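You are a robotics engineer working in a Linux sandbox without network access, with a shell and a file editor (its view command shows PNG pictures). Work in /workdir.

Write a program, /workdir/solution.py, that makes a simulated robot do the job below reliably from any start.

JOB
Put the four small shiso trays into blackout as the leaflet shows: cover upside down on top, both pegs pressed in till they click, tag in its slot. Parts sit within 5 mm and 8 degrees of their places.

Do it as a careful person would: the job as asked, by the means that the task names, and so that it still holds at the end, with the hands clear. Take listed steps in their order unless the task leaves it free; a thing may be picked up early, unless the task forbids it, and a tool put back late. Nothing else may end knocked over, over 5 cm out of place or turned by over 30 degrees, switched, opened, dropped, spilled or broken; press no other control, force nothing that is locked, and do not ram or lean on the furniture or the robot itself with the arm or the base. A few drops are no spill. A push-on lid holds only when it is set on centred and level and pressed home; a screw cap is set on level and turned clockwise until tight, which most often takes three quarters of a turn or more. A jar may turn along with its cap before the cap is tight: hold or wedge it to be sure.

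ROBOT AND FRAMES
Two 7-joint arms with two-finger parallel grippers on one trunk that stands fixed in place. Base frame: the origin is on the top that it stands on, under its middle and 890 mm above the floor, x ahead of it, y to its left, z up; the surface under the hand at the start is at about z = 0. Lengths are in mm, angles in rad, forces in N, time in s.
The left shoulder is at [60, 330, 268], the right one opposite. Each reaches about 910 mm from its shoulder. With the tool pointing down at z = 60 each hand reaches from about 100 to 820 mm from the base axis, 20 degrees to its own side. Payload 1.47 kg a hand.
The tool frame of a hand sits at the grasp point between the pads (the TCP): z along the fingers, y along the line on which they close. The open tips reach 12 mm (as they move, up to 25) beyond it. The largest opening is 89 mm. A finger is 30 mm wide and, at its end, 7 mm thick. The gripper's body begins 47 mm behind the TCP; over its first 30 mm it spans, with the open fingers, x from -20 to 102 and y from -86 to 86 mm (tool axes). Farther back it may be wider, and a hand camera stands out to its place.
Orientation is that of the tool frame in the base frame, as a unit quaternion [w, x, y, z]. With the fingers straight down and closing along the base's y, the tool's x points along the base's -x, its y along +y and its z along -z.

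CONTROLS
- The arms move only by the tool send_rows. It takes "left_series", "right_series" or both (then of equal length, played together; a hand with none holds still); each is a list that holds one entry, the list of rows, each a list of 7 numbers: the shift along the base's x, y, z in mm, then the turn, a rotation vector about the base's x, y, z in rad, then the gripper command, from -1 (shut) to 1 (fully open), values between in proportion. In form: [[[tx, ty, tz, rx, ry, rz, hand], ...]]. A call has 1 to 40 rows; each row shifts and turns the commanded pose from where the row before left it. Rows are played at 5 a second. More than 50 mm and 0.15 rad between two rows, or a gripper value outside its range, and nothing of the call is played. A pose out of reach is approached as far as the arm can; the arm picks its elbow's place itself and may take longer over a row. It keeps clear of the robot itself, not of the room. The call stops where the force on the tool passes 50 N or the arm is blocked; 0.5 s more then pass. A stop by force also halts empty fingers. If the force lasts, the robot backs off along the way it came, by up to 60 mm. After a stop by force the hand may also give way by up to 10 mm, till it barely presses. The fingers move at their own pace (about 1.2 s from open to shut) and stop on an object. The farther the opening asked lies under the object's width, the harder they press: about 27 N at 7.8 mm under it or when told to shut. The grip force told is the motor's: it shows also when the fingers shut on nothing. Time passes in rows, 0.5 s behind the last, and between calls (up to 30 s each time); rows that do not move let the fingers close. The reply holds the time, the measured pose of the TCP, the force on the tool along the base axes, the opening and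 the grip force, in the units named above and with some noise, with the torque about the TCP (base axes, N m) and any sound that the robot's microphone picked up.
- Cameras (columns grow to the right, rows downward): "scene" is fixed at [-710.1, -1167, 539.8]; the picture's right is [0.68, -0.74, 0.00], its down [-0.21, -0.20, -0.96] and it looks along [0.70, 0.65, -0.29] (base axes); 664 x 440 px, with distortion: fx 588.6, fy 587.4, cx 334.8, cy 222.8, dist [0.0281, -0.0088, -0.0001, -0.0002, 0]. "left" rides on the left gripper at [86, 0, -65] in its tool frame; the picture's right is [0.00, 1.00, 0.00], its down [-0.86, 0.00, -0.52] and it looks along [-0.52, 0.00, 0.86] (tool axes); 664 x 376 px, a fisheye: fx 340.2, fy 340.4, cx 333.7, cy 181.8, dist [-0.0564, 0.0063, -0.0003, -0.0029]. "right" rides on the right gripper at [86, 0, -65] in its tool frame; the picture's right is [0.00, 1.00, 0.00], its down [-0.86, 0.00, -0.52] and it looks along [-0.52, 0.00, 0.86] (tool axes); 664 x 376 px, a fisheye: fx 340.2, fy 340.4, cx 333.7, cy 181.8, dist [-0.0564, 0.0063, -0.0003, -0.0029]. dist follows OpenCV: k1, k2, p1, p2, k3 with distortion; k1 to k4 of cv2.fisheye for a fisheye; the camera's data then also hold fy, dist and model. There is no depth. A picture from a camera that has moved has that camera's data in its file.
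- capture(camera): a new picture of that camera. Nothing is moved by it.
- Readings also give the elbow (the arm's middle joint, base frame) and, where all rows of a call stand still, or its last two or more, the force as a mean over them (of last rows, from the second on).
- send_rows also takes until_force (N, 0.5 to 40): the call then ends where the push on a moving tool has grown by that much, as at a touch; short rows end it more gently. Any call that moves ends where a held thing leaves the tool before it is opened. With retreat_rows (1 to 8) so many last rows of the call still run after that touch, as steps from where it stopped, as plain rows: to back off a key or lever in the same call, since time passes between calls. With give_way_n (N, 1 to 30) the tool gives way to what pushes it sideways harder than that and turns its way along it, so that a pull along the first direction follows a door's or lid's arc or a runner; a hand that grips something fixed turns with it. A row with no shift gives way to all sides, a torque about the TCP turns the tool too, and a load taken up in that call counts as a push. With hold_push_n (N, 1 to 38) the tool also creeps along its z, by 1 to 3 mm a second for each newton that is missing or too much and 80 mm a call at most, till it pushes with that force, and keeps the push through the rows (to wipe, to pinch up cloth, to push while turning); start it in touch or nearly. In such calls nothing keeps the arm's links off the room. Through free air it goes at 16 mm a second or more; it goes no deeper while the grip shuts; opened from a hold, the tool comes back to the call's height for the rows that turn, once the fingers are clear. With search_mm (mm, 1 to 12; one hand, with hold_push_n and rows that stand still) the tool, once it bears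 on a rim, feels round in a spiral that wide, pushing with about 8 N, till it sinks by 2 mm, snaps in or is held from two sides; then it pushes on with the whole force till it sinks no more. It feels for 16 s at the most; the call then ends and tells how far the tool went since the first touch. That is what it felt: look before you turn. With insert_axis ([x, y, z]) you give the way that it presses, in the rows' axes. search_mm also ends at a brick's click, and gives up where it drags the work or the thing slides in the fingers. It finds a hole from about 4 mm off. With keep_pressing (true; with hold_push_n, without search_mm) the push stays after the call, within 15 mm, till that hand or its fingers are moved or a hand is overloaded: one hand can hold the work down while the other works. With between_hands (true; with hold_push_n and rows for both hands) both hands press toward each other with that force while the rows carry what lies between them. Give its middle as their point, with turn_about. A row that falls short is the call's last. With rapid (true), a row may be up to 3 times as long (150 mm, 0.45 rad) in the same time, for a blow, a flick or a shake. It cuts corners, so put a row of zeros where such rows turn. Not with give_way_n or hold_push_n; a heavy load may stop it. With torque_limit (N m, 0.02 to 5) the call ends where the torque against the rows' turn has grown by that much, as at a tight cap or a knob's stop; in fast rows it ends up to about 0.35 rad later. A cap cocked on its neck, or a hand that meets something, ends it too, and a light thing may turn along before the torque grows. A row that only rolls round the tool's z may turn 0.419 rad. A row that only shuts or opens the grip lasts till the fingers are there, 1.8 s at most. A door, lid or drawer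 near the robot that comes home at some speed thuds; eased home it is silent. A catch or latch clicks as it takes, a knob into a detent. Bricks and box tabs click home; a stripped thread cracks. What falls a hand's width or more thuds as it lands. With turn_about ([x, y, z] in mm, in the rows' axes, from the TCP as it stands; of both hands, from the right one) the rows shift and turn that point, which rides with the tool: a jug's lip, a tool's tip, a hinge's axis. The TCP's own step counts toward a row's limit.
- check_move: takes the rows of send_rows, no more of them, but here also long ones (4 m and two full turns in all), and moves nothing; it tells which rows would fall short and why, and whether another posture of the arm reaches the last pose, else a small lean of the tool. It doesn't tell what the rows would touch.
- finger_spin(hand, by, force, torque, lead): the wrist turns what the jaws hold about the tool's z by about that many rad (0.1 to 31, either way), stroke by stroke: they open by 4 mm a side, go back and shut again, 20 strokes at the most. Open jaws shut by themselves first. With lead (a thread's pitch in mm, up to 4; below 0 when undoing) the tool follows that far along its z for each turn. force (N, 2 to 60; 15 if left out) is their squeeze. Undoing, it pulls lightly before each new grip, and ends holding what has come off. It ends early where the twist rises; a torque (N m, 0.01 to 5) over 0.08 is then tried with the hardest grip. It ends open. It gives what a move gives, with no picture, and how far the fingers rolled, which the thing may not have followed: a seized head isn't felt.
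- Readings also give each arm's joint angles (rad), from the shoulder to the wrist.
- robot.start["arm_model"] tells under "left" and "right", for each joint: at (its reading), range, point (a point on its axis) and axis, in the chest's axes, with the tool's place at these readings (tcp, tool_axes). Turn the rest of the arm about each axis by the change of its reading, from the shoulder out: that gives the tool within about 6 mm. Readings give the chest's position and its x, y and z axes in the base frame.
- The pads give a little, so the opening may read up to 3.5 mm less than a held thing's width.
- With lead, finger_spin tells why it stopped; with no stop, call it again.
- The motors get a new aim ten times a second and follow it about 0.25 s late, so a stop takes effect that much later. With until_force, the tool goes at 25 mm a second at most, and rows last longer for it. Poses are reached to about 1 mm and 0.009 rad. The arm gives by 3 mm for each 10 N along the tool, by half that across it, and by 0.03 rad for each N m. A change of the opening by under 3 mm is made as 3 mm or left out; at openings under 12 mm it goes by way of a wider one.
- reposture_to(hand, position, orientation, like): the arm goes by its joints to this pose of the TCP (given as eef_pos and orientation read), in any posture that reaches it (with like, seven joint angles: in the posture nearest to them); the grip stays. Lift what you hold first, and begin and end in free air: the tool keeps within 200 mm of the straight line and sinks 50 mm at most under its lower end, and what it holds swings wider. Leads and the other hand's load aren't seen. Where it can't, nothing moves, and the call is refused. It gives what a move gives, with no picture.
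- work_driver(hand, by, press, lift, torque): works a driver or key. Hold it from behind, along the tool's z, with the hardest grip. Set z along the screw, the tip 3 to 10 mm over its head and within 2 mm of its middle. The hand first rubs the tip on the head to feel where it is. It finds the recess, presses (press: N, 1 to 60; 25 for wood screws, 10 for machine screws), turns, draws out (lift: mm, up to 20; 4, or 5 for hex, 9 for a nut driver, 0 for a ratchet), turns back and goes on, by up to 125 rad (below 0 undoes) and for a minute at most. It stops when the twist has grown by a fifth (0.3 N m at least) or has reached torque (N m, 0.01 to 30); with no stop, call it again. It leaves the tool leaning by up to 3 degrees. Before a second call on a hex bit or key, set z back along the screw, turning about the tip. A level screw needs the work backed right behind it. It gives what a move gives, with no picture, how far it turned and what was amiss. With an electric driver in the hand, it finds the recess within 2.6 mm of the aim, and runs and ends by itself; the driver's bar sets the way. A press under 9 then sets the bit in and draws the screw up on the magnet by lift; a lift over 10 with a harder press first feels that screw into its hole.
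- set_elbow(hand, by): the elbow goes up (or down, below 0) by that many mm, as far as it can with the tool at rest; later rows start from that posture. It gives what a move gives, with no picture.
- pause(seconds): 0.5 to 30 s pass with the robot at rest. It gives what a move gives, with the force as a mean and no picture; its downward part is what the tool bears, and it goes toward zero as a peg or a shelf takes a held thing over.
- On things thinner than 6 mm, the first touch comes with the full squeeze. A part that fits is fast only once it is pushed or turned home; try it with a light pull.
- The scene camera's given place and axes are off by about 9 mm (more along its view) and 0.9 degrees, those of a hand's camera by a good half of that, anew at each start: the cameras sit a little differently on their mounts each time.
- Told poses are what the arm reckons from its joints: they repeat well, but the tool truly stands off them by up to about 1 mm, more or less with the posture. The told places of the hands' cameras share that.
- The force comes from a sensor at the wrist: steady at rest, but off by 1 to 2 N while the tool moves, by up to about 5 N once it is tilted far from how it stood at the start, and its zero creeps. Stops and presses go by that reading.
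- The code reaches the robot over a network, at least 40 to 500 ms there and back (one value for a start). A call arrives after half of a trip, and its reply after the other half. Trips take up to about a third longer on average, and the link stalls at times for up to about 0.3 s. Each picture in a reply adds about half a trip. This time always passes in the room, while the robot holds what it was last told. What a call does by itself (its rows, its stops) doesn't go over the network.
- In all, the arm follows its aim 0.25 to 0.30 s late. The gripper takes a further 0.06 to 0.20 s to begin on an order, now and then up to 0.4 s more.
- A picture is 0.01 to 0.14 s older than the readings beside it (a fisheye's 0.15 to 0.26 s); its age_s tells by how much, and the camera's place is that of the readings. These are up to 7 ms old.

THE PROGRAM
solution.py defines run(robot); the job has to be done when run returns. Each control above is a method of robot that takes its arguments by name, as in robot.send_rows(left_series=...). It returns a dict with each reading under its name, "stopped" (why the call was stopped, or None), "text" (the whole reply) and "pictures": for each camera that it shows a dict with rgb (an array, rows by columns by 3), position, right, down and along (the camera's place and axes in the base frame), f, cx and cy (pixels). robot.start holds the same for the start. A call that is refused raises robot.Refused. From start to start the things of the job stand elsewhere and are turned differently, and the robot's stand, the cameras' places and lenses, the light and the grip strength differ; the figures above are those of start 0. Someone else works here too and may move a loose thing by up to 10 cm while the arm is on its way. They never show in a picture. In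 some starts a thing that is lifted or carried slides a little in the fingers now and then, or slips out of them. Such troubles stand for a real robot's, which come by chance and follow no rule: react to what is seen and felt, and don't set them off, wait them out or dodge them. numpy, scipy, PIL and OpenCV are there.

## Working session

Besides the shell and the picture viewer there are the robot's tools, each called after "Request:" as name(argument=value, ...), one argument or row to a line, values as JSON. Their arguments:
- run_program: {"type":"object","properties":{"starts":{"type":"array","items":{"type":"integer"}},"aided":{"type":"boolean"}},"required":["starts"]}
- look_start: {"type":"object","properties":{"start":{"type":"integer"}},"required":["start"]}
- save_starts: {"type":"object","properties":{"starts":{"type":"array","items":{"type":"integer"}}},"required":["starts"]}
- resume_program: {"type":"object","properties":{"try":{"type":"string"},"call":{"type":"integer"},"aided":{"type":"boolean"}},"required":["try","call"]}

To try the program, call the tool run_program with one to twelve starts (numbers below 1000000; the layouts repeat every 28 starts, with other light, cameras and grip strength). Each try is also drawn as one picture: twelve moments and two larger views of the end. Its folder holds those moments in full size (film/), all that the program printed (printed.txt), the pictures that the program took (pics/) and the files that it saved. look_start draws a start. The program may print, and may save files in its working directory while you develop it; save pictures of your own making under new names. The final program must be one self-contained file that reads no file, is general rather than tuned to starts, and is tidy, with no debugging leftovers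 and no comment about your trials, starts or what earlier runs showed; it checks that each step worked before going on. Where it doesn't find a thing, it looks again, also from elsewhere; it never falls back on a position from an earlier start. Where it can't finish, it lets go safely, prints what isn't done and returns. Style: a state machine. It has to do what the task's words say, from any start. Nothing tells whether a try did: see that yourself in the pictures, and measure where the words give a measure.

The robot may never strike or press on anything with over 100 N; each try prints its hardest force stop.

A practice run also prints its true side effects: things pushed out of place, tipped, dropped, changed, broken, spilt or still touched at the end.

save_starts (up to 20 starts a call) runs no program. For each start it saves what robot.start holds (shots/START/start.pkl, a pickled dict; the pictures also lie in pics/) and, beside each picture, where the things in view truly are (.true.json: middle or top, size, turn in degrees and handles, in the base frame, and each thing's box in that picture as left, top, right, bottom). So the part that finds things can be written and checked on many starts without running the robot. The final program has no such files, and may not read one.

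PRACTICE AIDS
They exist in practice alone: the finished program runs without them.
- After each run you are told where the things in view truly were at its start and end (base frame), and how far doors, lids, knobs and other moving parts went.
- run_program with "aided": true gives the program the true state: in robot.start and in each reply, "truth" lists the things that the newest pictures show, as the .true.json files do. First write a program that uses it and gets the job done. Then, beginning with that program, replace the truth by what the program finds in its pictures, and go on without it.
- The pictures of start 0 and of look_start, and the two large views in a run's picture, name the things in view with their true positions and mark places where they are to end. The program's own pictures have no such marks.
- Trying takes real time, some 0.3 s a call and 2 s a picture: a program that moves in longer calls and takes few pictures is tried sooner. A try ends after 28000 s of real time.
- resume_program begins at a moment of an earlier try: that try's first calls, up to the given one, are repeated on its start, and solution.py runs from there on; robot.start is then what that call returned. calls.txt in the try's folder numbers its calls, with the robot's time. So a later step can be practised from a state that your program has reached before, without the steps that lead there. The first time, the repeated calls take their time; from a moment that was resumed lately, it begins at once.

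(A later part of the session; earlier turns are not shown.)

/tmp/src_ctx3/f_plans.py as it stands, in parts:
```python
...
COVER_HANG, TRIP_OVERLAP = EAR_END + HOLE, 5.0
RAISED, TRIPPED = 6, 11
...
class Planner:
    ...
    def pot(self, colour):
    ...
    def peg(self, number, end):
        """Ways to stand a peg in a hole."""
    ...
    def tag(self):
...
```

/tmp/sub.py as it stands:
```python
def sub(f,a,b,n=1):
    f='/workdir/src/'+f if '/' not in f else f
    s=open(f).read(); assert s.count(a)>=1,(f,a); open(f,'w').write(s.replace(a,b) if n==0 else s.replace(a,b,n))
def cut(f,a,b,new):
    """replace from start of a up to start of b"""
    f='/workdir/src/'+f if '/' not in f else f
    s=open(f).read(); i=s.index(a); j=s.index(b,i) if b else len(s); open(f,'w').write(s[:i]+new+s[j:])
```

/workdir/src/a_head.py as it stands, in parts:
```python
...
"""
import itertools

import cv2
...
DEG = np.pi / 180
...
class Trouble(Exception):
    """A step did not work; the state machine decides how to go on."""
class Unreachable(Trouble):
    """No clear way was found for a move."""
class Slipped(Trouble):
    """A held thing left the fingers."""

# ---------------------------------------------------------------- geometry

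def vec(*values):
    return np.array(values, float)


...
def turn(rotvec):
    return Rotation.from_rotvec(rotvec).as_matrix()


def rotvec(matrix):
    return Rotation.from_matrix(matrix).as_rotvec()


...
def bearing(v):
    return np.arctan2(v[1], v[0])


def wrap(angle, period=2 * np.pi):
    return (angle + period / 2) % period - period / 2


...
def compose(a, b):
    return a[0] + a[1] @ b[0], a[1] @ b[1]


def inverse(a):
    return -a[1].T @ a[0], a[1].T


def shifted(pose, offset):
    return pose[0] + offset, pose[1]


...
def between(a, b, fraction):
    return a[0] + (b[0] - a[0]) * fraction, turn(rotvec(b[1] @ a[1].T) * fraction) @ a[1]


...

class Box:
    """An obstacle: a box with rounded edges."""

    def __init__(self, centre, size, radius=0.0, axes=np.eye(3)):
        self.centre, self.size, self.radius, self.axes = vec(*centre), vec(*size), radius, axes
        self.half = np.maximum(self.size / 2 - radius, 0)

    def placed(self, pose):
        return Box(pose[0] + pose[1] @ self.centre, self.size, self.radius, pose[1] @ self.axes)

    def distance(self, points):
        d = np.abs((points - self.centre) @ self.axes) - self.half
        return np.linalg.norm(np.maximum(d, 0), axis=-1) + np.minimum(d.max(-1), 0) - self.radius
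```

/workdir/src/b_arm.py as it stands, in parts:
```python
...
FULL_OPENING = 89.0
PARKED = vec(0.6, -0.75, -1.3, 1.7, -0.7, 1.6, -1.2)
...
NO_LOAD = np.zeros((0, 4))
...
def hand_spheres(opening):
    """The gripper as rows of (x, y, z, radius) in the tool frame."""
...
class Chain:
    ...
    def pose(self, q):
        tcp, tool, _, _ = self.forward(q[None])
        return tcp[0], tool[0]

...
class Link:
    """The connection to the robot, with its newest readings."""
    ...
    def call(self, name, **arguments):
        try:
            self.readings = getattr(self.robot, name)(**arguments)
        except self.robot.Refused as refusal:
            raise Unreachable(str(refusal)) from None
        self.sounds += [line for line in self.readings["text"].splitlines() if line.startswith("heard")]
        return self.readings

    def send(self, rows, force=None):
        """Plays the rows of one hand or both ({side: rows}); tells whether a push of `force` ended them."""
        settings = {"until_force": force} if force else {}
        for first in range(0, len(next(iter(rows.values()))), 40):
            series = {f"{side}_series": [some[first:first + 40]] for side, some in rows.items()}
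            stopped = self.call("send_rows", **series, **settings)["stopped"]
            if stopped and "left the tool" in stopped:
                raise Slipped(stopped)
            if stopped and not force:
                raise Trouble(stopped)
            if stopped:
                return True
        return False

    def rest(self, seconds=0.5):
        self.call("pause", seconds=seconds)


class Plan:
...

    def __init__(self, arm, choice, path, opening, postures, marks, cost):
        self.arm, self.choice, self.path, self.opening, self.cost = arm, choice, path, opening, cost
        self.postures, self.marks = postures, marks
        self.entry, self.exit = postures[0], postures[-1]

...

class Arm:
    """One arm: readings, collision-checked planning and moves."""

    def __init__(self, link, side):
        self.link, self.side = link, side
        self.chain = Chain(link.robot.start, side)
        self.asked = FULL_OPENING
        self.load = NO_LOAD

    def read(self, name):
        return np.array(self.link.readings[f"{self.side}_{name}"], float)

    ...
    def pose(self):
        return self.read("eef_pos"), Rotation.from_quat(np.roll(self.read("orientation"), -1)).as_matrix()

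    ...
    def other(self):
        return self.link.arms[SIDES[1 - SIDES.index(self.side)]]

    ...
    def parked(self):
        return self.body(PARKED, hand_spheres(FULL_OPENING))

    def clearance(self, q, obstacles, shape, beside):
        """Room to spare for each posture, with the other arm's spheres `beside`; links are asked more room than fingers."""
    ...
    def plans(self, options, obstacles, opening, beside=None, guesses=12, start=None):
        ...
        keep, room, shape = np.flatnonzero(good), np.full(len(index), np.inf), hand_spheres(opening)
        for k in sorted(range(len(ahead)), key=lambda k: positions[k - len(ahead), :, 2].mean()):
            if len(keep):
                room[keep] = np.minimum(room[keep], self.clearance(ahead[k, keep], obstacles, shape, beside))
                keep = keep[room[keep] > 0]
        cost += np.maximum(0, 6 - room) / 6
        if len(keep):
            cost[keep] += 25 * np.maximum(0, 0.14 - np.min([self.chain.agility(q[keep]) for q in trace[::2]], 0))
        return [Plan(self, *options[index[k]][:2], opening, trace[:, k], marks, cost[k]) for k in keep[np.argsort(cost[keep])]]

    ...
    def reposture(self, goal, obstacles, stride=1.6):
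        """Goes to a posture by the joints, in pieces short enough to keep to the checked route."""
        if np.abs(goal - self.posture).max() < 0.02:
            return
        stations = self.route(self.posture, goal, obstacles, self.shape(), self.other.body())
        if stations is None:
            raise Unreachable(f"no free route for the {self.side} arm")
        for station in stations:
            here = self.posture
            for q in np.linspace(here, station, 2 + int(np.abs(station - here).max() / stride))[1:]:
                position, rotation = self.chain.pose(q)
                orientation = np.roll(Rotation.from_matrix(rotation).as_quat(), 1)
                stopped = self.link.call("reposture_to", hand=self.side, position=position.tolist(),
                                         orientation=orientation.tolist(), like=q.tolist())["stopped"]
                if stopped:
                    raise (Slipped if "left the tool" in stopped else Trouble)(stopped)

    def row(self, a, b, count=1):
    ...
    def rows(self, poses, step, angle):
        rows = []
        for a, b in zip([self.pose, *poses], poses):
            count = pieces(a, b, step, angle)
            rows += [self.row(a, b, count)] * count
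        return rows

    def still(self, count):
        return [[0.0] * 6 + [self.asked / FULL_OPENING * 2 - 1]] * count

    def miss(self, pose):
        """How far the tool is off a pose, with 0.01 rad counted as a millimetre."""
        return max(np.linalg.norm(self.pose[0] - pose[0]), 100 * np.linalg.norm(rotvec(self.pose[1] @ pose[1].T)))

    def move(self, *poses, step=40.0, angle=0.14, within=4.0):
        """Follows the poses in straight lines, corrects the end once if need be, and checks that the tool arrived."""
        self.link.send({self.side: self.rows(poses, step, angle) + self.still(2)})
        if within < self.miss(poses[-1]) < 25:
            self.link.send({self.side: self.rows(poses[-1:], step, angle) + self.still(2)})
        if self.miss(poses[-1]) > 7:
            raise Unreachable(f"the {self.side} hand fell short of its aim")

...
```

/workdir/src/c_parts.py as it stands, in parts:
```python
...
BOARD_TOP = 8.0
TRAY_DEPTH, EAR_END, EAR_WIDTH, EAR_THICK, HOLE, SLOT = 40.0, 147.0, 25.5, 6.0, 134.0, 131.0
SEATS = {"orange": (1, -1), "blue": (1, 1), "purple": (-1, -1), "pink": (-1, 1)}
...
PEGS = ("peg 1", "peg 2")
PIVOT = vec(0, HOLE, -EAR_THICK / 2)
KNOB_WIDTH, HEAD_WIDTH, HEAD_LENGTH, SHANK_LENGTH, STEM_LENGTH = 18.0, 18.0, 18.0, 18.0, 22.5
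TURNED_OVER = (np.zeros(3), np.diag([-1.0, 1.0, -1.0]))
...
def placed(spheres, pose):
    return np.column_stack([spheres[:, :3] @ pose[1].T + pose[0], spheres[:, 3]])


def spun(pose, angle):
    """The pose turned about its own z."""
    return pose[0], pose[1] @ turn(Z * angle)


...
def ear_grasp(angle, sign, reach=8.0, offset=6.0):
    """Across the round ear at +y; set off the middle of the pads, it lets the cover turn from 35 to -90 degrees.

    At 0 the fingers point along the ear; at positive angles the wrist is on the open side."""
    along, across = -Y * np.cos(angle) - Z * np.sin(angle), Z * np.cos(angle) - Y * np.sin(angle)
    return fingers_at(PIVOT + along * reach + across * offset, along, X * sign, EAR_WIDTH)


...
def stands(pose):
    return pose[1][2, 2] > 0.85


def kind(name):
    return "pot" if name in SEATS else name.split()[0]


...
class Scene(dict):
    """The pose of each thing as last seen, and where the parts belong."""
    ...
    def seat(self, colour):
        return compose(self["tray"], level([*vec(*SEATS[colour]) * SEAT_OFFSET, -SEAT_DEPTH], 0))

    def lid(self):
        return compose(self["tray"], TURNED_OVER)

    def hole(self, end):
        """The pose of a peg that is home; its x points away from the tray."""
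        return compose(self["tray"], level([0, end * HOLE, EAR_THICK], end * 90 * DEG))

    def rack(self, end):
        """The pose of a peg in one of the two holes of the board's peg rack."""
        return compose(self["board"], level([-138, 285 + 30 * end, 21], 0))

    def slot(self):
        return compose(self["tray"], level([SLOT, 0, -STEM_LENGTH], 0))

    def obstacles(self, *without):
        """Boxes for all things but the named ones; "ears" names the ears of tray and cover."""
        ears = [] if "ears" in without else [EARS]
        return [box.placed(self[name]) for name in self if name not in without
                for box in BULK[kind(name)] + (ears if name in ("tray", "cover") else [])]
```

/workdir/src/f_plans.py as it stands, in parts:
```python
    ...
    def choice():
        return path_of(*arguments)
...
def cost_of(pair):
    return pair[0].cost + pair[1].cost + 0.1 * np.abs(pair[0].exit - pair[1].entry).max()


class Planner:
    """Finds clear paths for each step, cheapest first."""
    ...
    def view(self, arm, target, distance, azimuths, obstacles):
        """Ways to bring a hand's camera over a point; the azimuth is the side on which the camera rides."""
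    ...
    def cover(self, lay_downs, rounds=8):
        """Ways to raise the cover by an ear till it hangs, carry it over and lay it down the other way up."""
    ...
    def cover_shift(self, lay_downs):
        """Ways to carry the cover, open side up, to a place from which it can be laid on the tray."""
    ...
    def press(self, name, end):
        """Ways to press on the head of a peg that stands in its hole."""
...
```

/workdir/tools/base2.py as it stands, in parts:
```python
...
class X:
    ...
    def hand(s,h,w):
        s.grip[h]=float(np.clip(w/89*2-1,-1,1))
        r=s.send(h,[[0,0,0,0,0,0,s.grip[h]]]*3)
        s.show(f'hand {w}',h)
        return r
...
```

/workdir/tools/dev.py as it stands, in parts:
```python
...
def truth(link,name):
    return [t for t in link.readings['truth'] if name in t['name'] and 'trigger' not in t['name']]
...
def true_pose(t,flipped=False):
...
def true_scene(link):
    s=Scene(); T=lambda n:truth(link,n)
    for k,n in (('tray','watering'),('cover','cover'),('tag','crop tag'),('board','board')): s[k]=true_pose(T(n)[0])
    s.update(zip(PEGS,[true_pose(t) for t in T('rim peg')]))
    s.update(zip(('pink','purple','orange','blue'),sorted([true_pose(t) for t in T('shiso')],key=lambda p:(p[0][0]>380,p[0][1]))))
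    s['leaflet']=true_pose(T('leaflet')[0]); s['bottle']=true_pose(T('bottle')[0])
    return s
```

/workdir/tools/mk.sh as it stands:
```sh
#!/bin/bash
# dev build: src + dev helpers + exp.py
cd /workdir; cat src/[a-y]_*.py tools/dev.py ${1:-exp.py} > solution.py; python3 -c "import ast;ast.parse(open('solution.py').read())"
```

```bash
cd /workdir && export OMP_NUM_THREADS=1 && python3 - <<'E'
exec(open('/tmp/sub.py').read())
sub('a_head.py','import itertools\n','import collections\nimport itertools\n')
sub('a_head.py','''# ---------------------------------------------------------------- geometry''','''class Lost(Trouble):
    """A thing is not to be seen where it was; the argument is its name."""


# ---------------------------------------------------------------- geometry''')
sub('a_head.py','''class Box:''','''def apart(a, b):
    """How far two poses differ, with 0.01 rad counted as a millimetre."""
    return max(np.linalg.norm(a[0] - b[0]), 100 * np.linalg.norm(rotvec(a[1] @ b[1].T)))


class Box:''')
cut('b_arm.py','    def miss(self, pose):','    def move(','''    def miss(self, pose):
        return apart(self.pose, pose)

''')
cut('b_arm.py','    def send(self, rows, force=None):','    def rest(','')
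sub('b_arm.py','''        self.sounds += [line for line in self.readings["text"].splitlines() if line.startswith("heard")]
        return self.readings
''','''        self.sounds += [line for line in self.readings["text"].splitlines() if line.startswith("heard")]
        stopped = self.readings["stopped"]
        if stopped and "left the tool" in stopped:
            raise Slipped(stopped)
        return stopped
''')
sub('b_arm.py','''                stopped = self.link.call("reposture_to", hand=self.side, position=position.tolist(),
                                         orientation=orientation.tolist(), like=q.tolist())["stopped"]
                if stopped:
                    raise (Slipped if "left the tool" in stopped else Trouble)(stopped)
''','''                stopped = self.link.call("reposture_to", hand=self.side, position=position.tolist(),
                                         orientation=orientation.tolist(), like=q.tolist())
                if stopped:
                    raise Trouble(stopped)
''')
cut('b_arm.py','    def move(',None,'''    def send(self, rows, **settings):
        """Plays rows; tells whether they ended early, which only a call with settings may."""
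        for first in range(0, len(rows), 40):
            stopped = self.link.call("send_rows", **{f"{self.side}_series": [rows[first:first + 40]]}, **settings)
            if stopped and not settings:
                raise Trouble(stopped)
            if stopped:
                return True
        return False

    def move(self, *poses, step=40.0, angle=0.14, within=4.0):
        """Follows the poses in straight lines, corrects the end once if need be, and checks that the tool arrived."""
        self.send(self.rows(poses, step, angle) + self.still(2))
        if within < self.miss(poses[-1]) < 25:
            self.send(self.rows(poses[-1:], step, angle) + self.still(2))
        if self.miss(poses[-1]) > 7:
            raise Unreachable(f"the {self.side} hand fell short of its aim")

    def feel(self, target, force, step=3.0):
        """Moves toward a pose till the push has grown by `force`; tells whether it touched."""
        return self.send(self.rows([target], step, 0.05) + self.still(1), until_force=force)

    def sink(self, force, search):
        """Presses straight down and feels round for a hole."""
        self.send(self.still(5), hold_push_n=force, search_mm=search, insert_axis=[0, 0, -1])

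    def grip(self, opening):
        self.asked = float(np.clip(opening, 0, FULL_OPENING))
        self.send(self.still(3))
        return self.opening
''')
cut('b_arm.py','    def __init__(self, arm, choice, path, opening, postures','class Arm:','''    def __init__(self, arm, choice, path, opening, obstacles, postures, marks, cost):
        self.arm, self.choice, self.path, self.opening, self.obstacles = arm, choice, path, opening, obstacles
        self.postures, self.marks, self.cost = postures, marks, cost
        self.entry, self.exit = postures[0], postures[-1]

    def carries(self, load, first, last, obstacles):
        """Whether a load (spheres in the tool frame) stays clear between two poses of the path."""
        postures = self.postures[self.marks[first]:self.marks[last] + 1]
        return self.arm.clearance(postures, obstacles, np.vstack([hand_spheres(20), load]), self.arm.other.parked()).min() > 0

    def renewed(self):
        """The path for the things as they were last seen, if the arm can follow it from where it stands."""
        path = self.choice()
        change = max(apart(a, b) for a, b in zip(path, self.path))
        if change > 25 or change > 3 and not self.arm.plans([(None, path, 0)], self.obstacles, self.opening, start=self.arm.posture):
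            raise Moved("the way has to be planned anew")
        return path


''')
sub('b_arm.py','*options[index[k]][:2], opening, trace','*options[index[k]][:2], opening, obstacles, trace')
sub('a_head.py','''class Lost(Trouble):''','''class Moved(Trouble):
    """A thing is not where the plan expected it."""


class Lost(Trouble):''')
sub('c_parts.py','''    def obstacles(self, *without):''','''    def offset(self, name, place):
        """Where a part is in the frame of a place, and by how much it is tilted and turned against it."""
        position, axes = compose(inverse(place), self[name])
        return position, np.arccos(np.clip(axes[2, 2], -1, 1)), bearing(axes[:, 0])

    def seated(self, colour):
        position, tilt, twist = self.offset(colour, self.seat(colour))
        return np.abs(position).max() < 3.5 and tilt < 4 * DEG and abs(wrap(twist, 90 * DEG)) < 5 * DEG

    def cover_hole(self, end):
        """The top of the hole in that ear of the laid cover which is nearer to the tray's."""
        holes = [self["cover"][0] + self["cover"][1] @ vec(0, y, -EAR_THICK) for y in (HOLE, -HOLE)]
        return min(holes, key=lambda hole: np.linalg.norm(hole - self.hole(end)[0]))

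    def covered(self, slack):
        """Whether the cover lies upside down on the tray, with its holes within `slack` of the tray's."""
        position, tilt, _ = self.offset("cover", self.lid())
        return tilt < 6 * DEG and abs(position[2]) < 9 and all(np.linalg.norm((self.cover_hole(e) - self.hole(e)[0])[:2]) < slack for e in (1, -1))

    def peg_in(self, place):
        """The peg that stands in a hole, if there is one."""
        for name in PEGS:
            position, tilt, _ = self.offset(name, place)
            if np.linalg.norm(position[:2]) < 6 and position[2] < 11 and tilt < 20 * DEG:
                return name
        return None

    def tagged(self):
        position, tilt, twist = self.offset("tag", self.slot())
        return np.abs(position).max() < 4 and tilt < 8 * DEG and abs(wrap(twist, np.pi)) < 8 * DEG

    def obstacles(self, *without):''')
E
cat > src/g_job.py <<'E'


# ---------------------------------------------------------------- the job

MOST_TRIES, MOST_TROUBLES = 9, 30
DRAG_REACH, DRAG_DEPTH = 60.0, 5.0
HOPS = [(0, 0)] + [(3 * np.cos(a), 3 * np.sin(a)) for a in np.arange(6) * np.pi / 3]


class Job:
    """The state machine: each state does one step, checks it and returns the next state."""

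    def __init__(self, robot):
        self.link, self.scene = Link(robot), Scene()
        self.planner, self.eyes = Planner(self.link, self.scene), Eyes(self.link, self.scene)
        self.done, self.tries = set(), collections.Counter()
        self.part = None    # the part that is being worked on
        self.plan = None    # the plan within whose path a hand is
        self.trail = []     # poses and postures that lead back to where the held part was taken

    def run(self):
        state, troubles = self.survey, 0
        while state:
            try:
                state = state()
            except Trouble as trouble:
                print(f"{state.__name__}: {type(trouble).__name__}: {trouble}")
                troubles += 1
                if isinstance(trouble, Lost):
                    self.part = str(trouble)
                if isinstance(trouble, Slipped):
                    self.trail = []
                if state == self.give_up:
                    return
                state = self.give_up if troubles > MOST_TROUBLES else self.choose if isinstance(trouble, Moved) else self.recover

    # ------------------------------------------------------------ states

    def survey(self):
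        self.eyes.survey()
        return self.choose

    def choose(self):
        """The first step of the leaflet that is not done."""
        scene = self.scene
        unpressed = [name for name in (scene.peg_in(scene.hole(end)) for end in (1, -1)) if name and name not in self.done]
        steps = [(colour, self.seat_pot) for colour in SEATS] + [("pots", self.check_pots), ("cover", self.lay_cover)]
        steps += [(name, self.press_peg) for name in unpressed] + [(name, self.place_peg) for name in PEGS]
        steps += [("tag", self.insert_tag), ("all", self.check_all)]
        for self.part, state in steps:
            if self.part not in self.done:
                self.tries[self.part, state] += 1
                return state if self.tries[self.part, state] <= MOST_TRIES else self.give_up
        return self.finish

    def seat_pot(self):
        colour = self.part
        plan = self.enter(self.planner.pot(colour))
        arm, path = plan.arm, self.take(plan, KNOB_WIDTH)
        self.carry(path[2], step=25)
        self.carry(*path[3:5])
        target = self.aim(plan, 5, "tray")
        self.carry(shifted(target, Z * 13), step=20, within=0.5)
        arm.feel(shifted(target, -Z * 3), 3, step=2)
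        if arm.pose[0][2] - target[0][2] > 3.5:
            raise Trouble(f"the {colour} tray does not sink into its place")
        self.release()
        self.look(arm, "tray", colour)
        return self.judge(self.scene.seated(colour))

    def check_pots(self):
        self.examine("tray", *SEATS)
        self.done -= {colour for colour in SEATS if not self.scene.seated(colour)}
        return self.judge(self.done >= set(SEATS))

    def lay_cover(self):
        if self.scene.covered(DRAG_REACH):
            return self.judge(True)
        lay_downs = self.planner.lay_downs()
        plans = self.planner.cover(lay_downs)
        if not plans and stands(self.scene["cover"]):
            return self.shift_cover
        plan = self.enter(plans)
        arm, path = plan.arm, self.take(plan, EAR_WIDTH)
        self.carry(*path[2:RAISED + 1], step=20, angle=0.08)
        self.carry(*path[RAISED + 1:TRIPPED], step=25, angle=0.1)
        lift = Z * self.gauge_hang(arm, path[TRIPPED])
        self.carry(shifted(path[TRIPPED], lift))
        self.trail = []
        arm.move(*(shifted(pose, lift) for pose in path[TRIPPED + 1:-2]), between(path[-3], path[-2], 0.75), step=15, angle=0.06)
        arm.feel(shifted(path[-2], -Z * 3), 4, step=2)
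        self.scene["cover"] = compose(arm.pose, inverse(ear_grasp(plan.choice.arguments[5] - 90 * DEG, plan.choice.arguments[0])))
        self.release()
        self.examine("tray", "cover")
        return self.judge(self.scene.covered(DRAG_REACH))

    def shift_cover(self):
        plan = self.enter(self.planner.cover_shift(self.planner.lay_downs()))
        arm, path = plan.arm, self.take(plan, EAR_WIDTH)
        self.carry(*path[2:5], step=20, angle=0.08)
        self.carry(shifted(path[5], Z * 15), step=15)
        arm.feel(shifted(path[5], -Z * 3), 4, step=2)
        self.scene["cover"] = compose(path[5], inverse(self.grasp))
        self.release()
        self.examine("cover")
        return self.choose

    def place_peg(self):
        """Stands a peg in a free hole of the tray, or else moves one to where that is easier."""
        scene, planner = self.scene, self.planner
        loose = [name for name in PEGS if name not in self.done]
        ends = [end for end in (1, -1) if not scene.peg_in(scene.hole(end))]
        holes = {end: lambda end=end: scene.hole(end) for end in ends}
        racks = [lambda end=end: scene.rack(end) for end in (1, -1) if not scene.peg_in(scene.rack(end))]
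        direct = [(name, end, pairs) for name in loose for end in ends if (pairs := planner.peg(name, holes[end]))]
        direct.sort(key=lambda way: -cost_of(way[2][0]) if stands(scene[way[0]]) else cost_of(way[2][0]))
        if direct and (stands(scene[direct[0][0]]) or cost_of(direct[0][2][0]) < EASY_PEG):
            return self.peg_to_tray(*direct[0])
        for goals, shift in ((holes.values(), True), (racks, False), (racks, True)):
            for self.part, goal in itertools.product(loose, goals):
                pairs = [] if stands(scene[self.part]) else (planner.peg_shift if shift else planner.peg)(self.part, goal)
                if pairs:
                    return self.shift_peg(pairs) if shift else self.peg_to_rack(pairs)
        if direct:
            return self.peg_to_tray(*direct[0])
        raise Unreachable("no way to take a peg")

    def shift_peg(self, pairs):
        place = self.fetch(pairs, pairs[0][0].opening - 8)
        self.carry(shifted(place.path[1], Z * 12), step=20)
        place.arm.feel(shifted(place.path[1], -Z * 4), 3, step=2)
        self.scene[self.part] = compose(place.path[1], inverse(self.grasp))
        self.release()
        self.look(place.arm, self.part)
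        return self.choose

    def peg_to_rack(self, pairs):
        place = self.fetch(pairs, HEAD_WIDTH)
        home = shifted(self.aim(place, 1, "board"), -Z * PEG_PROUD)
        self.carry(shifted(home, Z * (SHANK_LENGTH + 3)), step=15, within=0.5)
        self.seek(home, 8, PEG_PROUD)
        self.release()
        self.look(place.arm, self.part)
        return self.choose

    def peg_to_tray(self, name, end, pairs):
        """Puts the peg's point into the cover's hole, draws that over the tray's hole and lets the peg in."""
        self.part = name
        place = self.fetch(pairs, HEAD_WIDTH)
        arm, home = place.arm, shifted(self.aim(place, 1, "tray", "cover"), -Z * PEG_PROUD)
        if not self.scene.covered(DRAG_REACH):
            self.done.discard("cover")
            raise Trouble("the cover is out of place")
        offset = self.scene.cover_hole(end) - self.scene.hole(end)[0]
        for hop in HOPS:
            over = shifted(home, offset + vec(*hop, SHANK_LENGTH + 3))
            self.carry(over, step=15, within=0.5)
            if not arm.feel(shifted(over, -Z * (DRAG_DEPTH + 3)), 3, step=1.5) or arm.pose[0][2] < over[0][2] - 6:
                break
            arm.move(over)
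        else:
            raise Trouble("the peg does not find the cover's hole")
        arm.move(shifted(home, vec(*hop, SHANK_LENGTH - DRAG_DEPTH + max(0, offset[2]))), step=5, within=0.5)
        self.seek(home, 8, PEG_PROUD + 1)
        self.release()
        self.look(arm, name)
        return self.choose

    def press_peg(self):
        name, scene = self.part, self.scene
        end = 1 if scene.peg_in(scene.hole(1)) == name else -1
        plan = self.enter(self.planner.press(name, end))
        arm, home = plan.arm, plan.path[1]
        arm.move(shifted(home, Z * 16), step=20, within=0.5)
        self.link.sounds.clear()
        for force in (14, 19, 24):
            arm.feel(shifted(home, -Z * 10), force, step=1.5)
            if any("snap" in sound or "click" in sound for sound in self.link.sounds):
                self.done.add(name)
                break
            arm.move(shifted(home, Z * 10))
        self.release()
        self.look(arm, name)
        return self.choose

    def insert_tag(self):
        place = self.fetch(self.planner.tag(), TAG_THICK)
        home = self.aim(place, 1, "tray")
        self.carry(shifted(home, Z * (STEM_LENGTH + 3)), step=15, within=0.5)
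        self.seek(home, 8, 3)
        self.release()
        self.look(place.arm, "tray", "tag")
        return self.judge(self.scene.tagged())

    def check_all(self):
        scene = self.scene
        self.examine("tray", "cover", "tag", *PEGS)
        self.done &= {*SEATS, "pots", "cover", *(scene.peg_in(scene.hole(end)) for end in (1, -1)), scene.tagged() and "tag"}
        return self.judge(scene.covered(5) and self.done >= {"tag", *PEGS})

    def recover(self):
        """Puts back what is held, draws the hand away and looks for the part again."""
        self.let_go()
        self.examine(self.part if self.part in self.scene else "tray")
        return self.choose

    def finish(self):
        for arm in self.planner.arms:
            self.park(arm)
        print("The blackout set is complete.")

    def give_up(self):
        print("Not done:", ", ".join(name for name in (*SEATS, "cover", *PEGS, "tag") if name not in self.done) or "the last check")
        self.let_go()

    # ------------------------------------------------------------ moves that the states share

    def judge(self, worked):
        if worked:
            self.done.add(self.part)
        return self.choose

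    def park(self, arm):
        arm.reposture(PARKED, self.scene.obstacles())

    def enter(self, plans):
        """Parks the other arm and brings a hand to the beginning of the first plan that it can get to."""
        for plan in plans[:5]:
            arm = plan.arm
            try:
                self.park(arm.other)
                if not self.trail and abs(arm.asked - plan.opening) > 3:
                    arm.grip(plan.opening)
                self.plan = None
                arm.reposture(plan.entry, self.scene.obstacles(*([self.part] if self.trail else [])))
                arm.move(plan.path[0])
            except Unreachable:
                continue
            self.plan = plan
            return plan
        raise Unreachable(f"no clear way for {self.part}")

    def look(self, arm, *names):
        self.eyes.look(arm, names, self.part if self.trail else None)
        self.scene.update({colour: self.scene.seat(colour) for colour in SEATS if colour in self.done and colour not in names})

    def examine(self, *names):
        """Looks at things from above the first of them."""
        azimuths, obstacles = np.arange(8) * 45 * DEG, self.scene.obstacles()
        plans = [p for arm in self.planner.arms for p in self.planner.view(arm, self.scene[names[0]][0], 330, azimuths, obstacles)]
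        self.look(self.enter(sorted(plans, key=lambda p: p.cost)).arm, *names)

    def take(self, plan, width):
        """Looks at the part once more and grips it; returns the path as it then is."""
        arm = plan.arm
        self.look(arm, self.part)
        path = plan.renewed()
        arm.move(path[0], shifted(path[1], Z * 25), within=0.5)
        if arm.feel(path[1], 5, step=5) and arm.miss(path[1]) > 3:
            raise Trouble(f"the fingers met something above {self.part}")
        if abs(arm.grip(0) - width) > 3.5 or arm.opening < 1.2:
            raise Trouble(f"the fingers missed {self.part}")
        self.grasp = compose(inverse(self.scene[self.part]), path[1])
        arm.load = placed(LOADS[kind(self.part)], inverse(self.grasp))
        self.trail = [path[1]]
        return path

    def carry(self, *poses, **pace):
        self.plan.arm.move(*poses, **pace)
        self.trail += poses

    def fetch(self, pairs, width):
        """Takes a small part and brings it over its goal; returns the plan for setting it down."""
        pick = self.enter(list(dict.fromkeys(pick for pick, _ in pairs)))
        self.carry(self.take(pick, width)[2], step=15)
        self.trail.append(pick.arm.posture)
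        return self.enter([place for first, place in pairs if first is pick])

    def aim(self, plan, index, *names):
        """Looks at the held part and its goal; returns the pose of that index, corrected for how the part lies in the hand."""
        self.scene[self.part] = compose(plan.arm.pose, inverse(self.grasp))
        self.look(plan.arm, *names, self.part)
        target = compose(compose(plan.choice()[index], inverse(self.grasp)), compose(inverse(self.scene[self.part]), plan.arm.pose))
        if apart(target, plan.path[index]) > 30:
            raise Trouble(f"{self.part} or its goal has moved")
        self.grasp = compose(inverse(self.scene[self.part]), plan.arm.pose)
        return target

    def seek(self, home, force, slack):
        """Lets the held part down into the hole under it."""
        arm = self.plan.arm
        arm.sink(force, 5)
        if arm.pose[0][2] - home[0][2] > slack:
            raise Trouble(f"{self.part} does not go in")
        self.scene[self.part] = compose(arm.pose, inverse(self.grasp))

    def gauge_hang(self, arm, trip):
        """Touches the top with the hanging cover's lower ear; tells by how much the hand has to stay above its plan."""
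        tip = trip[0] - self.scene["tray"][0]
        if not arm.feel(shifted(trip, -Z * 52), 3, step=5):
            raise Trouble("the cover does not reach the top")
        gaps = arm.pose[0][2] - trip[0][2] + (self.scene["tray"][0][2] - TRIP_OVERLAP - vec(BOARD_TOP, 0)) - 1.2
        return float(np.clip(min(gaps, key=abs), -4, 4))

    def release(self):
        arm, self.trail = self.plan.arm, []
        arm.load = NO_LOAD
        arm.grip(self.plan.opening)
        arm.move(shifted(arm.pose, Z * READY), step=25)

    def let_go(self):
        """Takes a held part back the way it came, then opens the hand and lifts it."""
        if not self.plan:
            return
        arm = self.plan.arm
        while self.trail:
            station = self.trail.pop()
            if isinstance(station, np.ndarray):
                arm.reposture(station, self.scene.obstacles(self.part))
            elif self.trail:
                arm.move(station, step=25, angle=0.1)
            else:
                arm.feel(station, 4, step=5)
                self.scene[self.part] = compose(arm.pose, inverse(self.grasp))
        self.release()
        self.plan = None


def run(robot):
    Job(robot).run()
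E
sed -i 's/^KNOB_WIDTH, HEAD_WIDTH, HEAD_LENGTH, SHANK_LENGTH, STEM_LENGTH = 18.0, 18.0, 18.0, 18.0, 22.5/KNOB_WIDTH, HEAD_WIDTH, HEAD_LENGTH, SHANK_LENGTH, STEM_LENGTH, TAG_THICK = 18.0, 18.0, 18.0, 18.0, 22.5, 3.0/' src/c_parts.py
python3 - <<'E'
import json,glob
for k in (0,5):
    f=sorted(glob.glob(f'/workdir/shots/{k}/pics/*scene.true.json'))[0]
    j=json.load(open(f))
    for t in (j if isinstance(j,list) else j['things']): print(t)
E
```

```text
{'name': 'square watering tray', 'centre': [326.0, -191.0, 28.0], 'size': [294.0, 258.0, 40.0], 'yaw': -90.0, 'tilt': 0, 'foot_top_z': [8.0, 48.0], 'box': [319, 227, 399, 280]}
{'name': 'small shiso tray', 'centre': [280.0, 184.0, 40.0], 'size': [107.0, 107.0, 63.0], 'yaw': -91.0, 'tilt': 0, 'foot_top_z': [8.0, 71.0], 'box': [207, 212, 253, 239]}
{'name': 'small shiso tray', 'centre': [418.0, 44.0, 40.0], 'size': [107.0, 107.0, 63.0], 'yaw': 0.0, 'tilt': 0, 'foot_top_z': [8.0, 71.0]}
{'name': 'small shiso tray', 'centre': [280.0, 44.0, 40.0], 'size': [107.0, 107.0, 63.0], 'yaw': 91.0, 'tilt': 0, 'foot_top_z': [8.0, 71.0], 'box': [237, 222, 274, 250]}
{'name': 'small shiso tray', 'centre': [479.0, 182.0, 40.0], 'size': [107.0, 107.0, 63.0], 'yaw': 108.0, 'tilt': 0, 'foot_top_z': [8.0, 71.0], 'box': [265, 215, 283, 223]}
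{'name': 'square cover tray', 'centre': [295.0, -588.0, 28.0], 'size': [294.0, 240.0, 40.0], 'yaw': -157.0, 'tilt': 0, 'foot_top_z': [8.0, 48.0], 'box': [396, 267, 526, 339]}
{'name': 'crop tag', 'centre': [182.0, 189.0, 37.0], 'size': [46.0, 3.0, 50.0], 'yaw': -90.0, 'tilt': 0, 'foot_top_z': [12.0, 62.0], 'box': [196, 221, 206, 230]}
{'name': 'rim peg', 'centre': [185.0, -7.0, 17.0], 'size': [18.0, 18.0, 36.0], 'yaw': 174.0, 'tilt': 90, 'foot_top_z': [8.0, 26.0], 'box': [239, 250, 253, 258]}
{'name': 'rim peg', 'centre': [209.0, 110.0, 17.0], 'size': [18.0, 18.0, 36.0], 'yaw': -83.0, 'tilt': 90, 'foot_top_z': [8.0, 26.0], 'box': [224, 239, 233, 243]}
{'name': 'misting bottle trigger', 'centre': [269.0, 358.0, 184.0], 'handles': [[275.0, 357.0, 179.0]], 'moves': 'turns', 'axis': [0.17, 0.98, 0.0], 'pivot': [265.0, 359.0, 203.0], 'now': -0.0, 'shut_open': [0.0, 20.0], 'box': [186, 161, 192, 175]}
{'name': 'tray work board', 'centre': [319.0, -211.0, 17.0], 'size': [920.0, 320.0, 34.0], 'yaw': -90.0, 'tilt': 0, 'foot_top_z': [0.0, 34.0], 'box': [196, 216, 537, 349]}
{'name': 'misting bottle', 'centre': [239.0, 363.0, 114.0], 'size': [98.0, 72.0, 229.0], 'yaw': 170.0, 'tilt': 0, 'foot_top_z': [0.0, 229.0], 'box': [163, 152, 196, 229]}
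{'name': 'blackout leaflet', 'centre': [595.0, -203.0, 133.0], 'size': [420.0, 193.0, 265.0], 'yaw': -91.0, 'tilt': 0, 'foot_top_z': [0.0, 265.0], 'box': [327, 139, 483, 266]}
{'name': 'square watering tray', 'centre': [324.0, -210.0, 28.0], 'size': [294.0, 258.0, 40.0], 'yaw': 86.0, 'tilt': 0, 'foot_top_z': [8.0, 48.0], 'box': [326, 139, 461, 246]}
{'name': 'small shiso tray', 'centre': [285.0, 195.0, 40.0], 'size': [107.0, 107.0, 63.0], 'yaw': -91.0, 'tilt': 0, 'foot_top_z': [8.0, 71.0], 'box': [209, 255, 272, 312]}
{'name': 'small shiso tray', 'centre': [471.0, 101.0, 40.0], 'size': [107.0, 107.0, 63.0], 'yaw': 161.0, 'tilt': 0, 'foot_top_z': [8.0, 71.0], 'box': [217, 181, 267, 224]}
{'name': 'small shiso tray', 'centre': [295.0, 38.0, 40.0], 'size': [107.0, 107.0, 63.0], 'yaw': -176.0, 'tilt': 0, 'foot_top_z': [8.0, 71.0], 'box': [274, 219, 335, 272]}
{'name': 'small shiso tray', 'centre': [578.0, 274.0, 32.0], 'size': [107.0, 107.0, 63.0], 'yaw': 165.0, 'tilt': 0, 'foot_top_z': [0.0, 63.0], 'box': [127, 183, 179, 227]}
{'name': 'square cover tray', 'centre': [313.0, -570.0, 28.0], 'size': [294.0, 240.0, 40.0], 'yaw': 92.0, 'tilt': 0, 'foot_top_z': [8.0, 48.0], 'box': [445, 86, 557, 181]}
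{'name': 'crop tag', 'centre': [187.0, 200.0, 37.0], 'size': [46.0, 3.0, 50.0], 'yaw': -90.0, 'tilt': 0, 'foot_top_z': [12.0, 62.0], 'box': [248, 310, 271, 329]}
{'name': 'rim peg', 'centre': [187.0, 115.0, 29.0], 'size': [18.0, 18.0, 36.0], 'yaw': -90.0, 'tilt': 0, 'foot_top_z': [11.0, 47.0], 'box': [294, 294, 303, 306]}
{'name': 'rim peg', 'centre': [208.0, 53.0, 17.0], 'size': [18.0, 18.0, 36.0], 'yaw': 169.0, 'tilt': 90, 'foot_top_z': [8.0, 26.0], 'box': [311, 278, 328, 288]}
{'name': 'blackout leaflet', 'centre': [602.0, -206.0, 133.0], 'size': [420.0, 193.0, 265.0], 'yaw': -89.0, 'tilt': 0, 'foot_top_z': [0.0, 265.0], 'box': [228, 6, 412, 183]}
{'name': 'misting bottle trigger', 'centre': [269.0, 358.0, 184.0], 'handles': [[275.0, 357.0, 179.0]], 'moves': 'turns', 'axis': [0.17, 0.98, 0.0], 'pivot': [264.0, 359.0, 203.0], 'now': -0.0, 'shut_open': [0.0, 20.0]}
{'name': 'tray work board', 'centre': [325.0, -200.0, 17.0], 'size': [920.0, 320.0, 34.0], 'yaw': -90.0, 'tilt': 0, 'foot_top_z': [0.0, 34.0], 'box': [177, 89, 511, 343]}
{'name': 'misting bottle', 'centre': [239.0, 363.0, 114.0], 'size': [98.0, 72.0, 229.0], 'yaw': 170.0, 'tilt': 0, 'foot_top_z': [0.0, 229.0], 'box': [178, 318, 189, 337]}
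```

```bash
cd /workdir && export OMP_NUM_THREADS=1 && cat > tools/truth_eyes.py <<'E'

exec_cam=None
def _proj(p,P):
    q=(np.asarray(P,float)-p['position'])@np.array([p['right'],p['down'],p['along']]).T; d=p['dist']
    r=np.hypot(q[...,0],q[...,1])+1e-12; th=np.arctan2(r,q[...,2]); t2=th*th
    td=th*(1+t2*(d[0]+t2*(d[1]+t2*(d[2]+t2*d[3]))))
    return np.stack([p['f']*q[...,0]/r*td+p['cx'],p['fy']*q[...,1]/r*td+p['cy']],-1)
TRUE_NAME={'tray':'watering','cover':'cover','tag':'crop tag','board':'board','pot':'shiso','peg':'rim peg','leaflet':'leaflet','bottle':'bottle'}
NOISE=0.0
class Eyes:
    def __init__(s,link,scene): s.link,s.scene=link,scene; s.n=0; s.rng=np.random.default_rng(1)
    def survey(s):
        s.scene.update(true_scene(s.link))
    def look(s,arm,names,held):
        s.link.rest(); r=s.link.robot.capture(camera=arm.side); s.n+=1
        pickle.dump(dict(pictures=r['pictures'],truth=r['truth'],state={k:v for k,v in s.link.readings.items() if k not in('truth','pictures')},names=names,held=held,prior=dict(s.scene),asked=arm.asked),open(f'cap_{s.n:03d}.pkl','wb'))
        class L: readings=r
        for n in names:
            old=s.scene[n]; k=kind(n); c=truth(L,TRUE_NAME[k])
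            mid={'pot':31.5,'tag':25,'cover':-20,'tray':-20}.get(k,0)
            centre=old[0]+old[1][:,2]*mid
            c=[t for t in c if np.linalg.norm(t['centre']-centre)<250 and not any(m!=n and kind(m)==k and np.linalg.norm((s.scene[m][0]-t['centre'])[:2])<(8 if k=='peg' else 30) for m in s.scene)]
            if not c:
                print('   (not in view)',n); continue
            t=min(c,key=lambda t:np.linalg.norm(t['centre']-centre)); new=true_pose(t)
            if k=='peg' and t['tilt']>=30:
                p=r['pictures'][arm.side]; hsv=cv2.cvtColor(p['rgb'],cv2.COLOR_RGB2HSV); m=(hsv[...,0]>12)&(hsv[...,0]<35)&(hsv[...,1]>110)
                def cnt(sg):
                    u=_proj(p,[new[0]+new[1][:,2]*sg*a+new[1][:,1]*b for a in (8,11,14) for b in (-7,-6,6,7)]).round().astype(int)
                    return m[u[:,1].clip(0,375),u[:,0].clip(0,663)].sum()
                if cnt(-1)>cnt(1) or cnt(-1)==cnt(1) and new[1][:,2]@old[1][:,2]<0: new=(new[0],turn(Z*np.pi)@new[1])
            elif k=='peg': new=(new[0],old[1] if stands(old) else np.eye(3))
            elif k in('pot','cover','tag') and new[1][2,2]*old[1][2,2]>0:
                per=np.pi/2 if k=='pot' else np.pi; d=rotvec(new[1].T@old[1])[2]; new=spun(new,np.round(d/per)*per)
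            new=shifted(new,s.rng.normal(0,NOISE,3)*[1,1,.3])
            print(f'   see {s.n} {n}',t['centre'],t['yaw'],t['tilt'],'change',new[0]-old[0])
            s.scene[n]=new
def traced(job):
    """print every state and call"""
    link=job.link; oc=link.call; cnt=[0]
    def call(name,**k):
        try: return oc(name,**k)
        finally:
            r=link.readings; h=k.get('hand') or ('left' if 'left_series' in k else 'right')
            extra=[l for l in r['text'].split('\n') if not l.startswith(('left_','right_','t:','chest'))]
            if name!='pause' and (extra or 'until_force' in k or 'hold_push_n' in k or VERBOSE):
                print('     ',name,h,{a:b for a,b in k.items() if a in('until_force','hold_push_n')},r['t'],r[h+'_eef_pos'],'F',r[h+'_wrist_force'],'w',r[h+'_gripper_width'],extra)
    link.call=call
    for nm in ('seat_pot','check_pots','lay_cover','shift_cover','place_peg','shift_peg','peg_to_rack','peg_to_tray','press_peg','insert_tag','check_all','recover','seek','gauge_hang'):
        def wrap_(f,nm=nm):
            def g(*a,**k):
                print('==',nm,job.part,link.readings['t'],*([a[0][0]] if nm in('seek',) else []))
                r=f(*a,**k)
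                if nm=='gauge_hang': print('    hang',r)
                return r
            g.__name__=nm; return g
        setattr(job,nm,wrap_(getattr(job,nm)))
    oe=job.enter
    def enter(plans):
        p=oe(plans); print('   plan',p.arm.side,round(p.cost,1),'tilt',round(np.arccos(-p.path[min(1,len(p.path)-1)][1][2,2])/DEG),'args',[np.round(a,2).tolist() for a in getattr(p.choice,'arguments',())][:8]); return p
    job.enter=enter
    return job
VERBOSE=False
def run(robot):
    traced(Job(robot)).run()
E
tools/mk.sh tools/truth_eyes.py && python3 -c "import solution"
```

```text
(no output)
```

Request:
run_program(
  starts=[11],
  aided=true,
)

```text
start 11: the program crashed; ended at 139 s after 83 calls; force stops 0; side effects: none; picture: runs/027_start11/film.png
truly, at the start (base frame, mm): square watering tray middle [331.0, -180.0, 28.0], turned -90.0 degrees; small shiso tray middle [285.0, 195.0, 40.0], turned -91.0 degrees; small shiso tray middle [423.0, 55.0, 40.0], turned 0.0 degrees; small shiso tray middle [285.0, 55.0, 40.0], turned 91.0 degrees; small shiso tray middle [422.0, 270.0, 38.0], turned 14.0 degrees; square cover tray middle [298.0, -580.0, 28.0], turned -70.0 degrees; crop tag middle [187.0, 200.0, 37.0], turned -90.0 degrees; rim peg middle [187.0, 115.0, 29.0], turned -90.0 degrees; rim peg middle [187.0, 55.0, 29.0], turned -90.0 degrees; misting bottle trigger middle [269.0, 358.0, 184.0], turned to -0.0 degrees (shut 0.0, open 20.0); tray work board middle [325.0, -200.0, 17.0], turned -90.0 degrees; blackout leaflet middle [604.0, -219.0, 133.0], turned -90.0 degrees; misting bottle middle [239.0, 363.0, 114.0], turned 170.0 degrees
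truly, at the end (base frame, mm): square watering tray middle [331.0, -180.0, 28.0], turned -90.0 degrees; small shiso tray middle [394.0, -127.0, 46.0], turned -90.0 degrees; small shiso tray middle [285.0, -124.0, 46.0], turned 0.0 degrees; small shiso tray middle [285.0, 55.0, 40.0], turned 91.0 degrees; small shiso tray middle [285.0, -235.0, 46.0], turned 0.0 degrees; square cover tray middle [298.0, -580.0, 28.0], turned -70.0 degrees; crop tag middle [187.0, 200.0, 37.0], turned -90.0 degrees; rim peg middle [187.0, 115.0, 29.0], turned -90.0 degrees; rim peg middle [187.0, 55.0, 29.0], turned -90.0 degrees; tray work board middle [325.0, -200.0, 17.0], turned -90.0 degrees; misting bottle middle [239.0, 363.0, 114.0], turned 170.0 degrees; blackout leaflet middle [604.0, -219.0, 133.0], turned -90.0 degrees
truly, parts that move: misting bottle trigger turns from 0 (shut) to 20 (open) degrees: -0 at the start, -0 to -0 on the way, -0 at the end
      send_rows right {} 124.2 [395.3, -127.9, 104.1] F [0.0, -0.2, -1.1] w 17.6 ["right joints allow a turn about the tool's z of: [5.585, -0.524]"]
      send_rows right {} 125.5 [394.3, -127.5, 104.0] F [0.0, 0.1, -0.8] w 17.6 ["right joints allow a turn about the tool's z of: [5.585, -0.524]"]
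      send_rows right {'until_force': 3} 127.8 [394.5, -126.9, 94.2] F [-0.3, 0.1, 0.1] w 17.6 ["right joints allow a turn about the tool's z of: [5.585, -0.349]", "stopped in row 8 (right hand): the force on the tool changed by as much as was asked; the commanded pose now lies on the row's line, as far along as the tool got"]
      send_rows right {} 129.9 [393.9, -128.1, 94.1] F [-0.2, 0.2, 0.1] w 43.5 ["right joints allow a turn about the tool's z of: [5.585, -0.349]"]
      send_rows right {} 131.6 [394.2, -127.4, 159.3] F [0.2, -0.1, 0.1] w 43.5 ["right joints allow a turn about the tool's z of: [5.76, -0.524]"]
   see 12 tray [331.0, -180.0, 28.0] -90.0 0 change [0. 0. 0.]
   see 12 purple [394.0, -127.0, 46.0] -90.0 0 change [ -1.  -5. -81.]
== seat_pot pink 132.8
      send_rows right {} 138.4 [285.1, 54.7, 147.1] F [0.1, 0.1, 0.0] w 43.5 ["right joints allow a turn about the tool's z of: [4.014, -1.92]"]
solution.py:1421: RuntimeWarning: invalid value encountered in arccos
  p=oe(plans); print('   plan',p.arm.side,round(p.cost,1),'tilt',round(np.arccos(-p.path[min(1,len(p.path)-1)][1][2,2])/DEG),'args',[np.round(a,2).tolist() for a in getattr(p.choice,'arguments',())][:8]); return p
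Traceback (most recent call last):
  File "solution.py", line 1426, in run
    traced(Job(robot)).run()
    ~~~~~~~~~~~~~~~~~~~~~~^^
  File "solution.py", line 1016, in run
    state = state()
  File "solution.py", line 1414, in g
    r=f(*a,**k)
  File "solution.py", line 1049, in seat_pot
    plan = self.enter(self.planner.pot(colour))
  File "solution.py", line 1421, in enter
    p=oe(plans); print('   plan',p.arm.side,round(p.cost,1),'tilt',round(np.arccos(-p.path[min(1,len(p.path)-1)][1][2,2])/DEG),'args',[np.round(a,2).tolist() for a in getattr(p.choice,'arguments',())][:8]); return p
                                                                   ~~~~~^^^^^^^^^^^^^^^^^^^^^^^^^^^^^^^^^^^^^^^^^^^^^^^^^^^^^^
ValueError: cannot convert float NaN to integer
```

```bash
cd /workdir && python3 - <<'E'
exec(open('/tmp/sub.py').read())
f='/workdir/tools/truth_eyes.py'
sub(f,"np.arccos(-p.path[min(1,len(p.path)-1)][1][2,2])","np.arccos(min(1,-p.path[min(1,len(p.path)-1)][1][2,2]))")
sub(f,"extra=[l for l in r['text'].split('\\n') if not l.startswith(('left_','right_','t:','chest'))]","extra=[l.replace('the force on the tool changed by as much as was asked; the commanded pose now lies on the row\\'s line, as far along as the tool got','TOUCH') for l in r['text'].split('\\n') if not l.startswith(('left_','right_','t:','chest','left joints','right joints'))]")
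E
grep -v "allow a turn.*\]\"\]$" runs/027_start11/printed.txt | head -60; tools/mk.sh tools/truth_eyes.py
```

```text
== seat_pot orange 0.0
   plan left 0.2 tilt 0 args [0.0, 0, 1, 3.14, 0]
   see 1 orange [423.0, 55.0, 40.0] 0.0 0 change [0. 0. 0.]
   see 2 tray [331.0, -180.0, 28.0] -90.0 0 change [0. 0. 0.]
   see 2 orange [286.0, -125.0, 130.0] 0.0 1 change [ 0.54  0.09 -0.93]
      send_rows left {'until_force': 3} 27.3 [284.8, -125.3, 88.2] F [-0.2, 0.0, -0.3] w 17.6 ["left joints allow a turn about the tool's z of: [1.745, -5.76]", "stopped in row 8 (left hand): the force on the tool changed by as much as was asked; the commanded pose now lies on the row's line, as far along as the tool got"]
   see 3 tray [331.0, -180.0, 28.0] -90.0 0 change [0. 0. 0.]
   see 3 orange [285.0, -125.0, 46.0] 1.0 0 change [ -1.   0. -84.]
== seat_pot blue 32.2
   plan left 0.6 tilt 0 args [1.57, 0, 1, 3.14, 0]
   see 4 blue [422.0, 270.0, 38.0] 14.0 9 change [0. 0. 0.]
   see 5 tray [331.0, -180.0, 28.0] -90.0 0 change [0. 0. 0.]
   see 5 blue [285.0, -234.0, 132.0] 0.0 8 change [-0.2   0.91  0.77]
      send_rows left {'until_force': 3} 61.8 [284.9, -236.1, 87.2] F [-0.4, -0.2, 0.5] w 17.6 ["left joints allow a turn about the tool's z of: [3.142, -3.84]", "stopped in row 9 (left hand): the force on the tool changed by as much as was asked; the commanded pose now lies on the row's line, as far along as the tool got"]
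   see 6 tray [331.0, -180.0, 28.0] -90.0 0 change [0. 0. 0.]
   see 6 blue [285.0, -231.0, 46.0] 0.0 0 change [  0.   3. -86.]
== seat_pot blue 66.8
   plan left 0.3 tilt 0 args [1.57, 0, 1, 3.14, 0]
   see 7 blue [285.0, -231.0, 46.0] 0.0 0 change [0. 0. 0.]
   see 8 tray [331.0, -180.0, 28.0] -90.0 0 change [0. 0. 0.]
   see 8 blue [286.0, -235.0, 131.0] 1.0 2 change [ 1.01 -0.59 -1.03]
      send_rows left {'until_force': 3} 91.8 [285.1, -234.5, 87.9] F [-0.3, 0.9, 0.7] w 17.6 ["left joints allow a turn about the tool's z of: [3.142, -3.84]", "stopped in row 9 (left hand): the force on the tool changed by as much as was asked; the commanded pose now lies on the row's line, as far along as the tool got"]
   see 9 tray [331.0, -180.0, 28.0] -90.0 0 change [0. 0. 0.]
   see 9 blue [285.0, -235.0, 46.0] 0.0 0 change [ -1.   0. -85.]
== seat_pot purple 96.8
   plan right 0.5 tilt 0 args [1.57, 0, 1, 1.57, 0]
   see 10 purple [285.0, 195.0, 40.0] -91.0 0 change [0. 0. 0.]
   see 11 tray [331.0, -180.0, 28.0] -90.0 0 change [0. 0. 0.]
   see 11 purple [395.0, -122.0, 127.0] -91.0 4 change [ 0.55  2.45 -3.83]
      send_rows right {'until_force': 3} 127.8 [394.5, -126.9, 94.2] F [-0.3, 0.1, 0.1] w 17.6 ["right joints allow a turn about the tool's z of: [5.585, -0.349]", "stopped in row 8 (right hand): the force on the tool changed by as much as was asked; the commanded pose now lies on the row's line, as far along as the tool got"]
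   see 12 tray [331.0, -180.0, 28.0] -90.0 0 change [0. 0. 0.]
   see 12 purple [394.0, -127.0, 46.0] -90.0 0 change [ -1.  -5. -81.]
== seat_pot pink 132.8
solution.py:1421: RuntimeWarning: invalid value encountered in arccos
  p=oe(plans); print('   plan',p.arm.side,round(p.cost,1),'tilt',round(np.arccos(-p.path[min(1,len(p.path)-1)][1][2,2])/DEG),'args',[np.round(a,2).tolist() for a in getattr(p.choice,'arguments',())][:8]); return p
Traceback (most recent call last):
  File "solution.py", line 1426, in run
    traced(Job(robot)).run()
    ~~~~~~~~~~~~~~~~~~~~~~^^
  File "solution.py", line 1016, in run
    state = state()
  File "solution.py", line 1414, in g
    r=f(*a,**k)
  File "solution.py", line 1049, in seat_pot
    plan = self.enter(self.planner.pot(colour))
  File "solution.py", line 1421, in enter
    p=oe(plans); print('   plan',p.arm.side,round(p.cost,1),'tilt',round(np.arccos(-p.path[min(1,len(p.path)-1)][1][2,2])/DEG),'args',[np.round(a,2).tolist() for a in getattr(p.choice,'arguments',())][:8]); return p
                                                                   ~~~~~^^^^^^^^^^^^^^^^^^^^^^^^^^^^^^^^^^^^^^^^^^^^^^^^^^^^^^
ValueError: cannot convert float NaN to integer
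```

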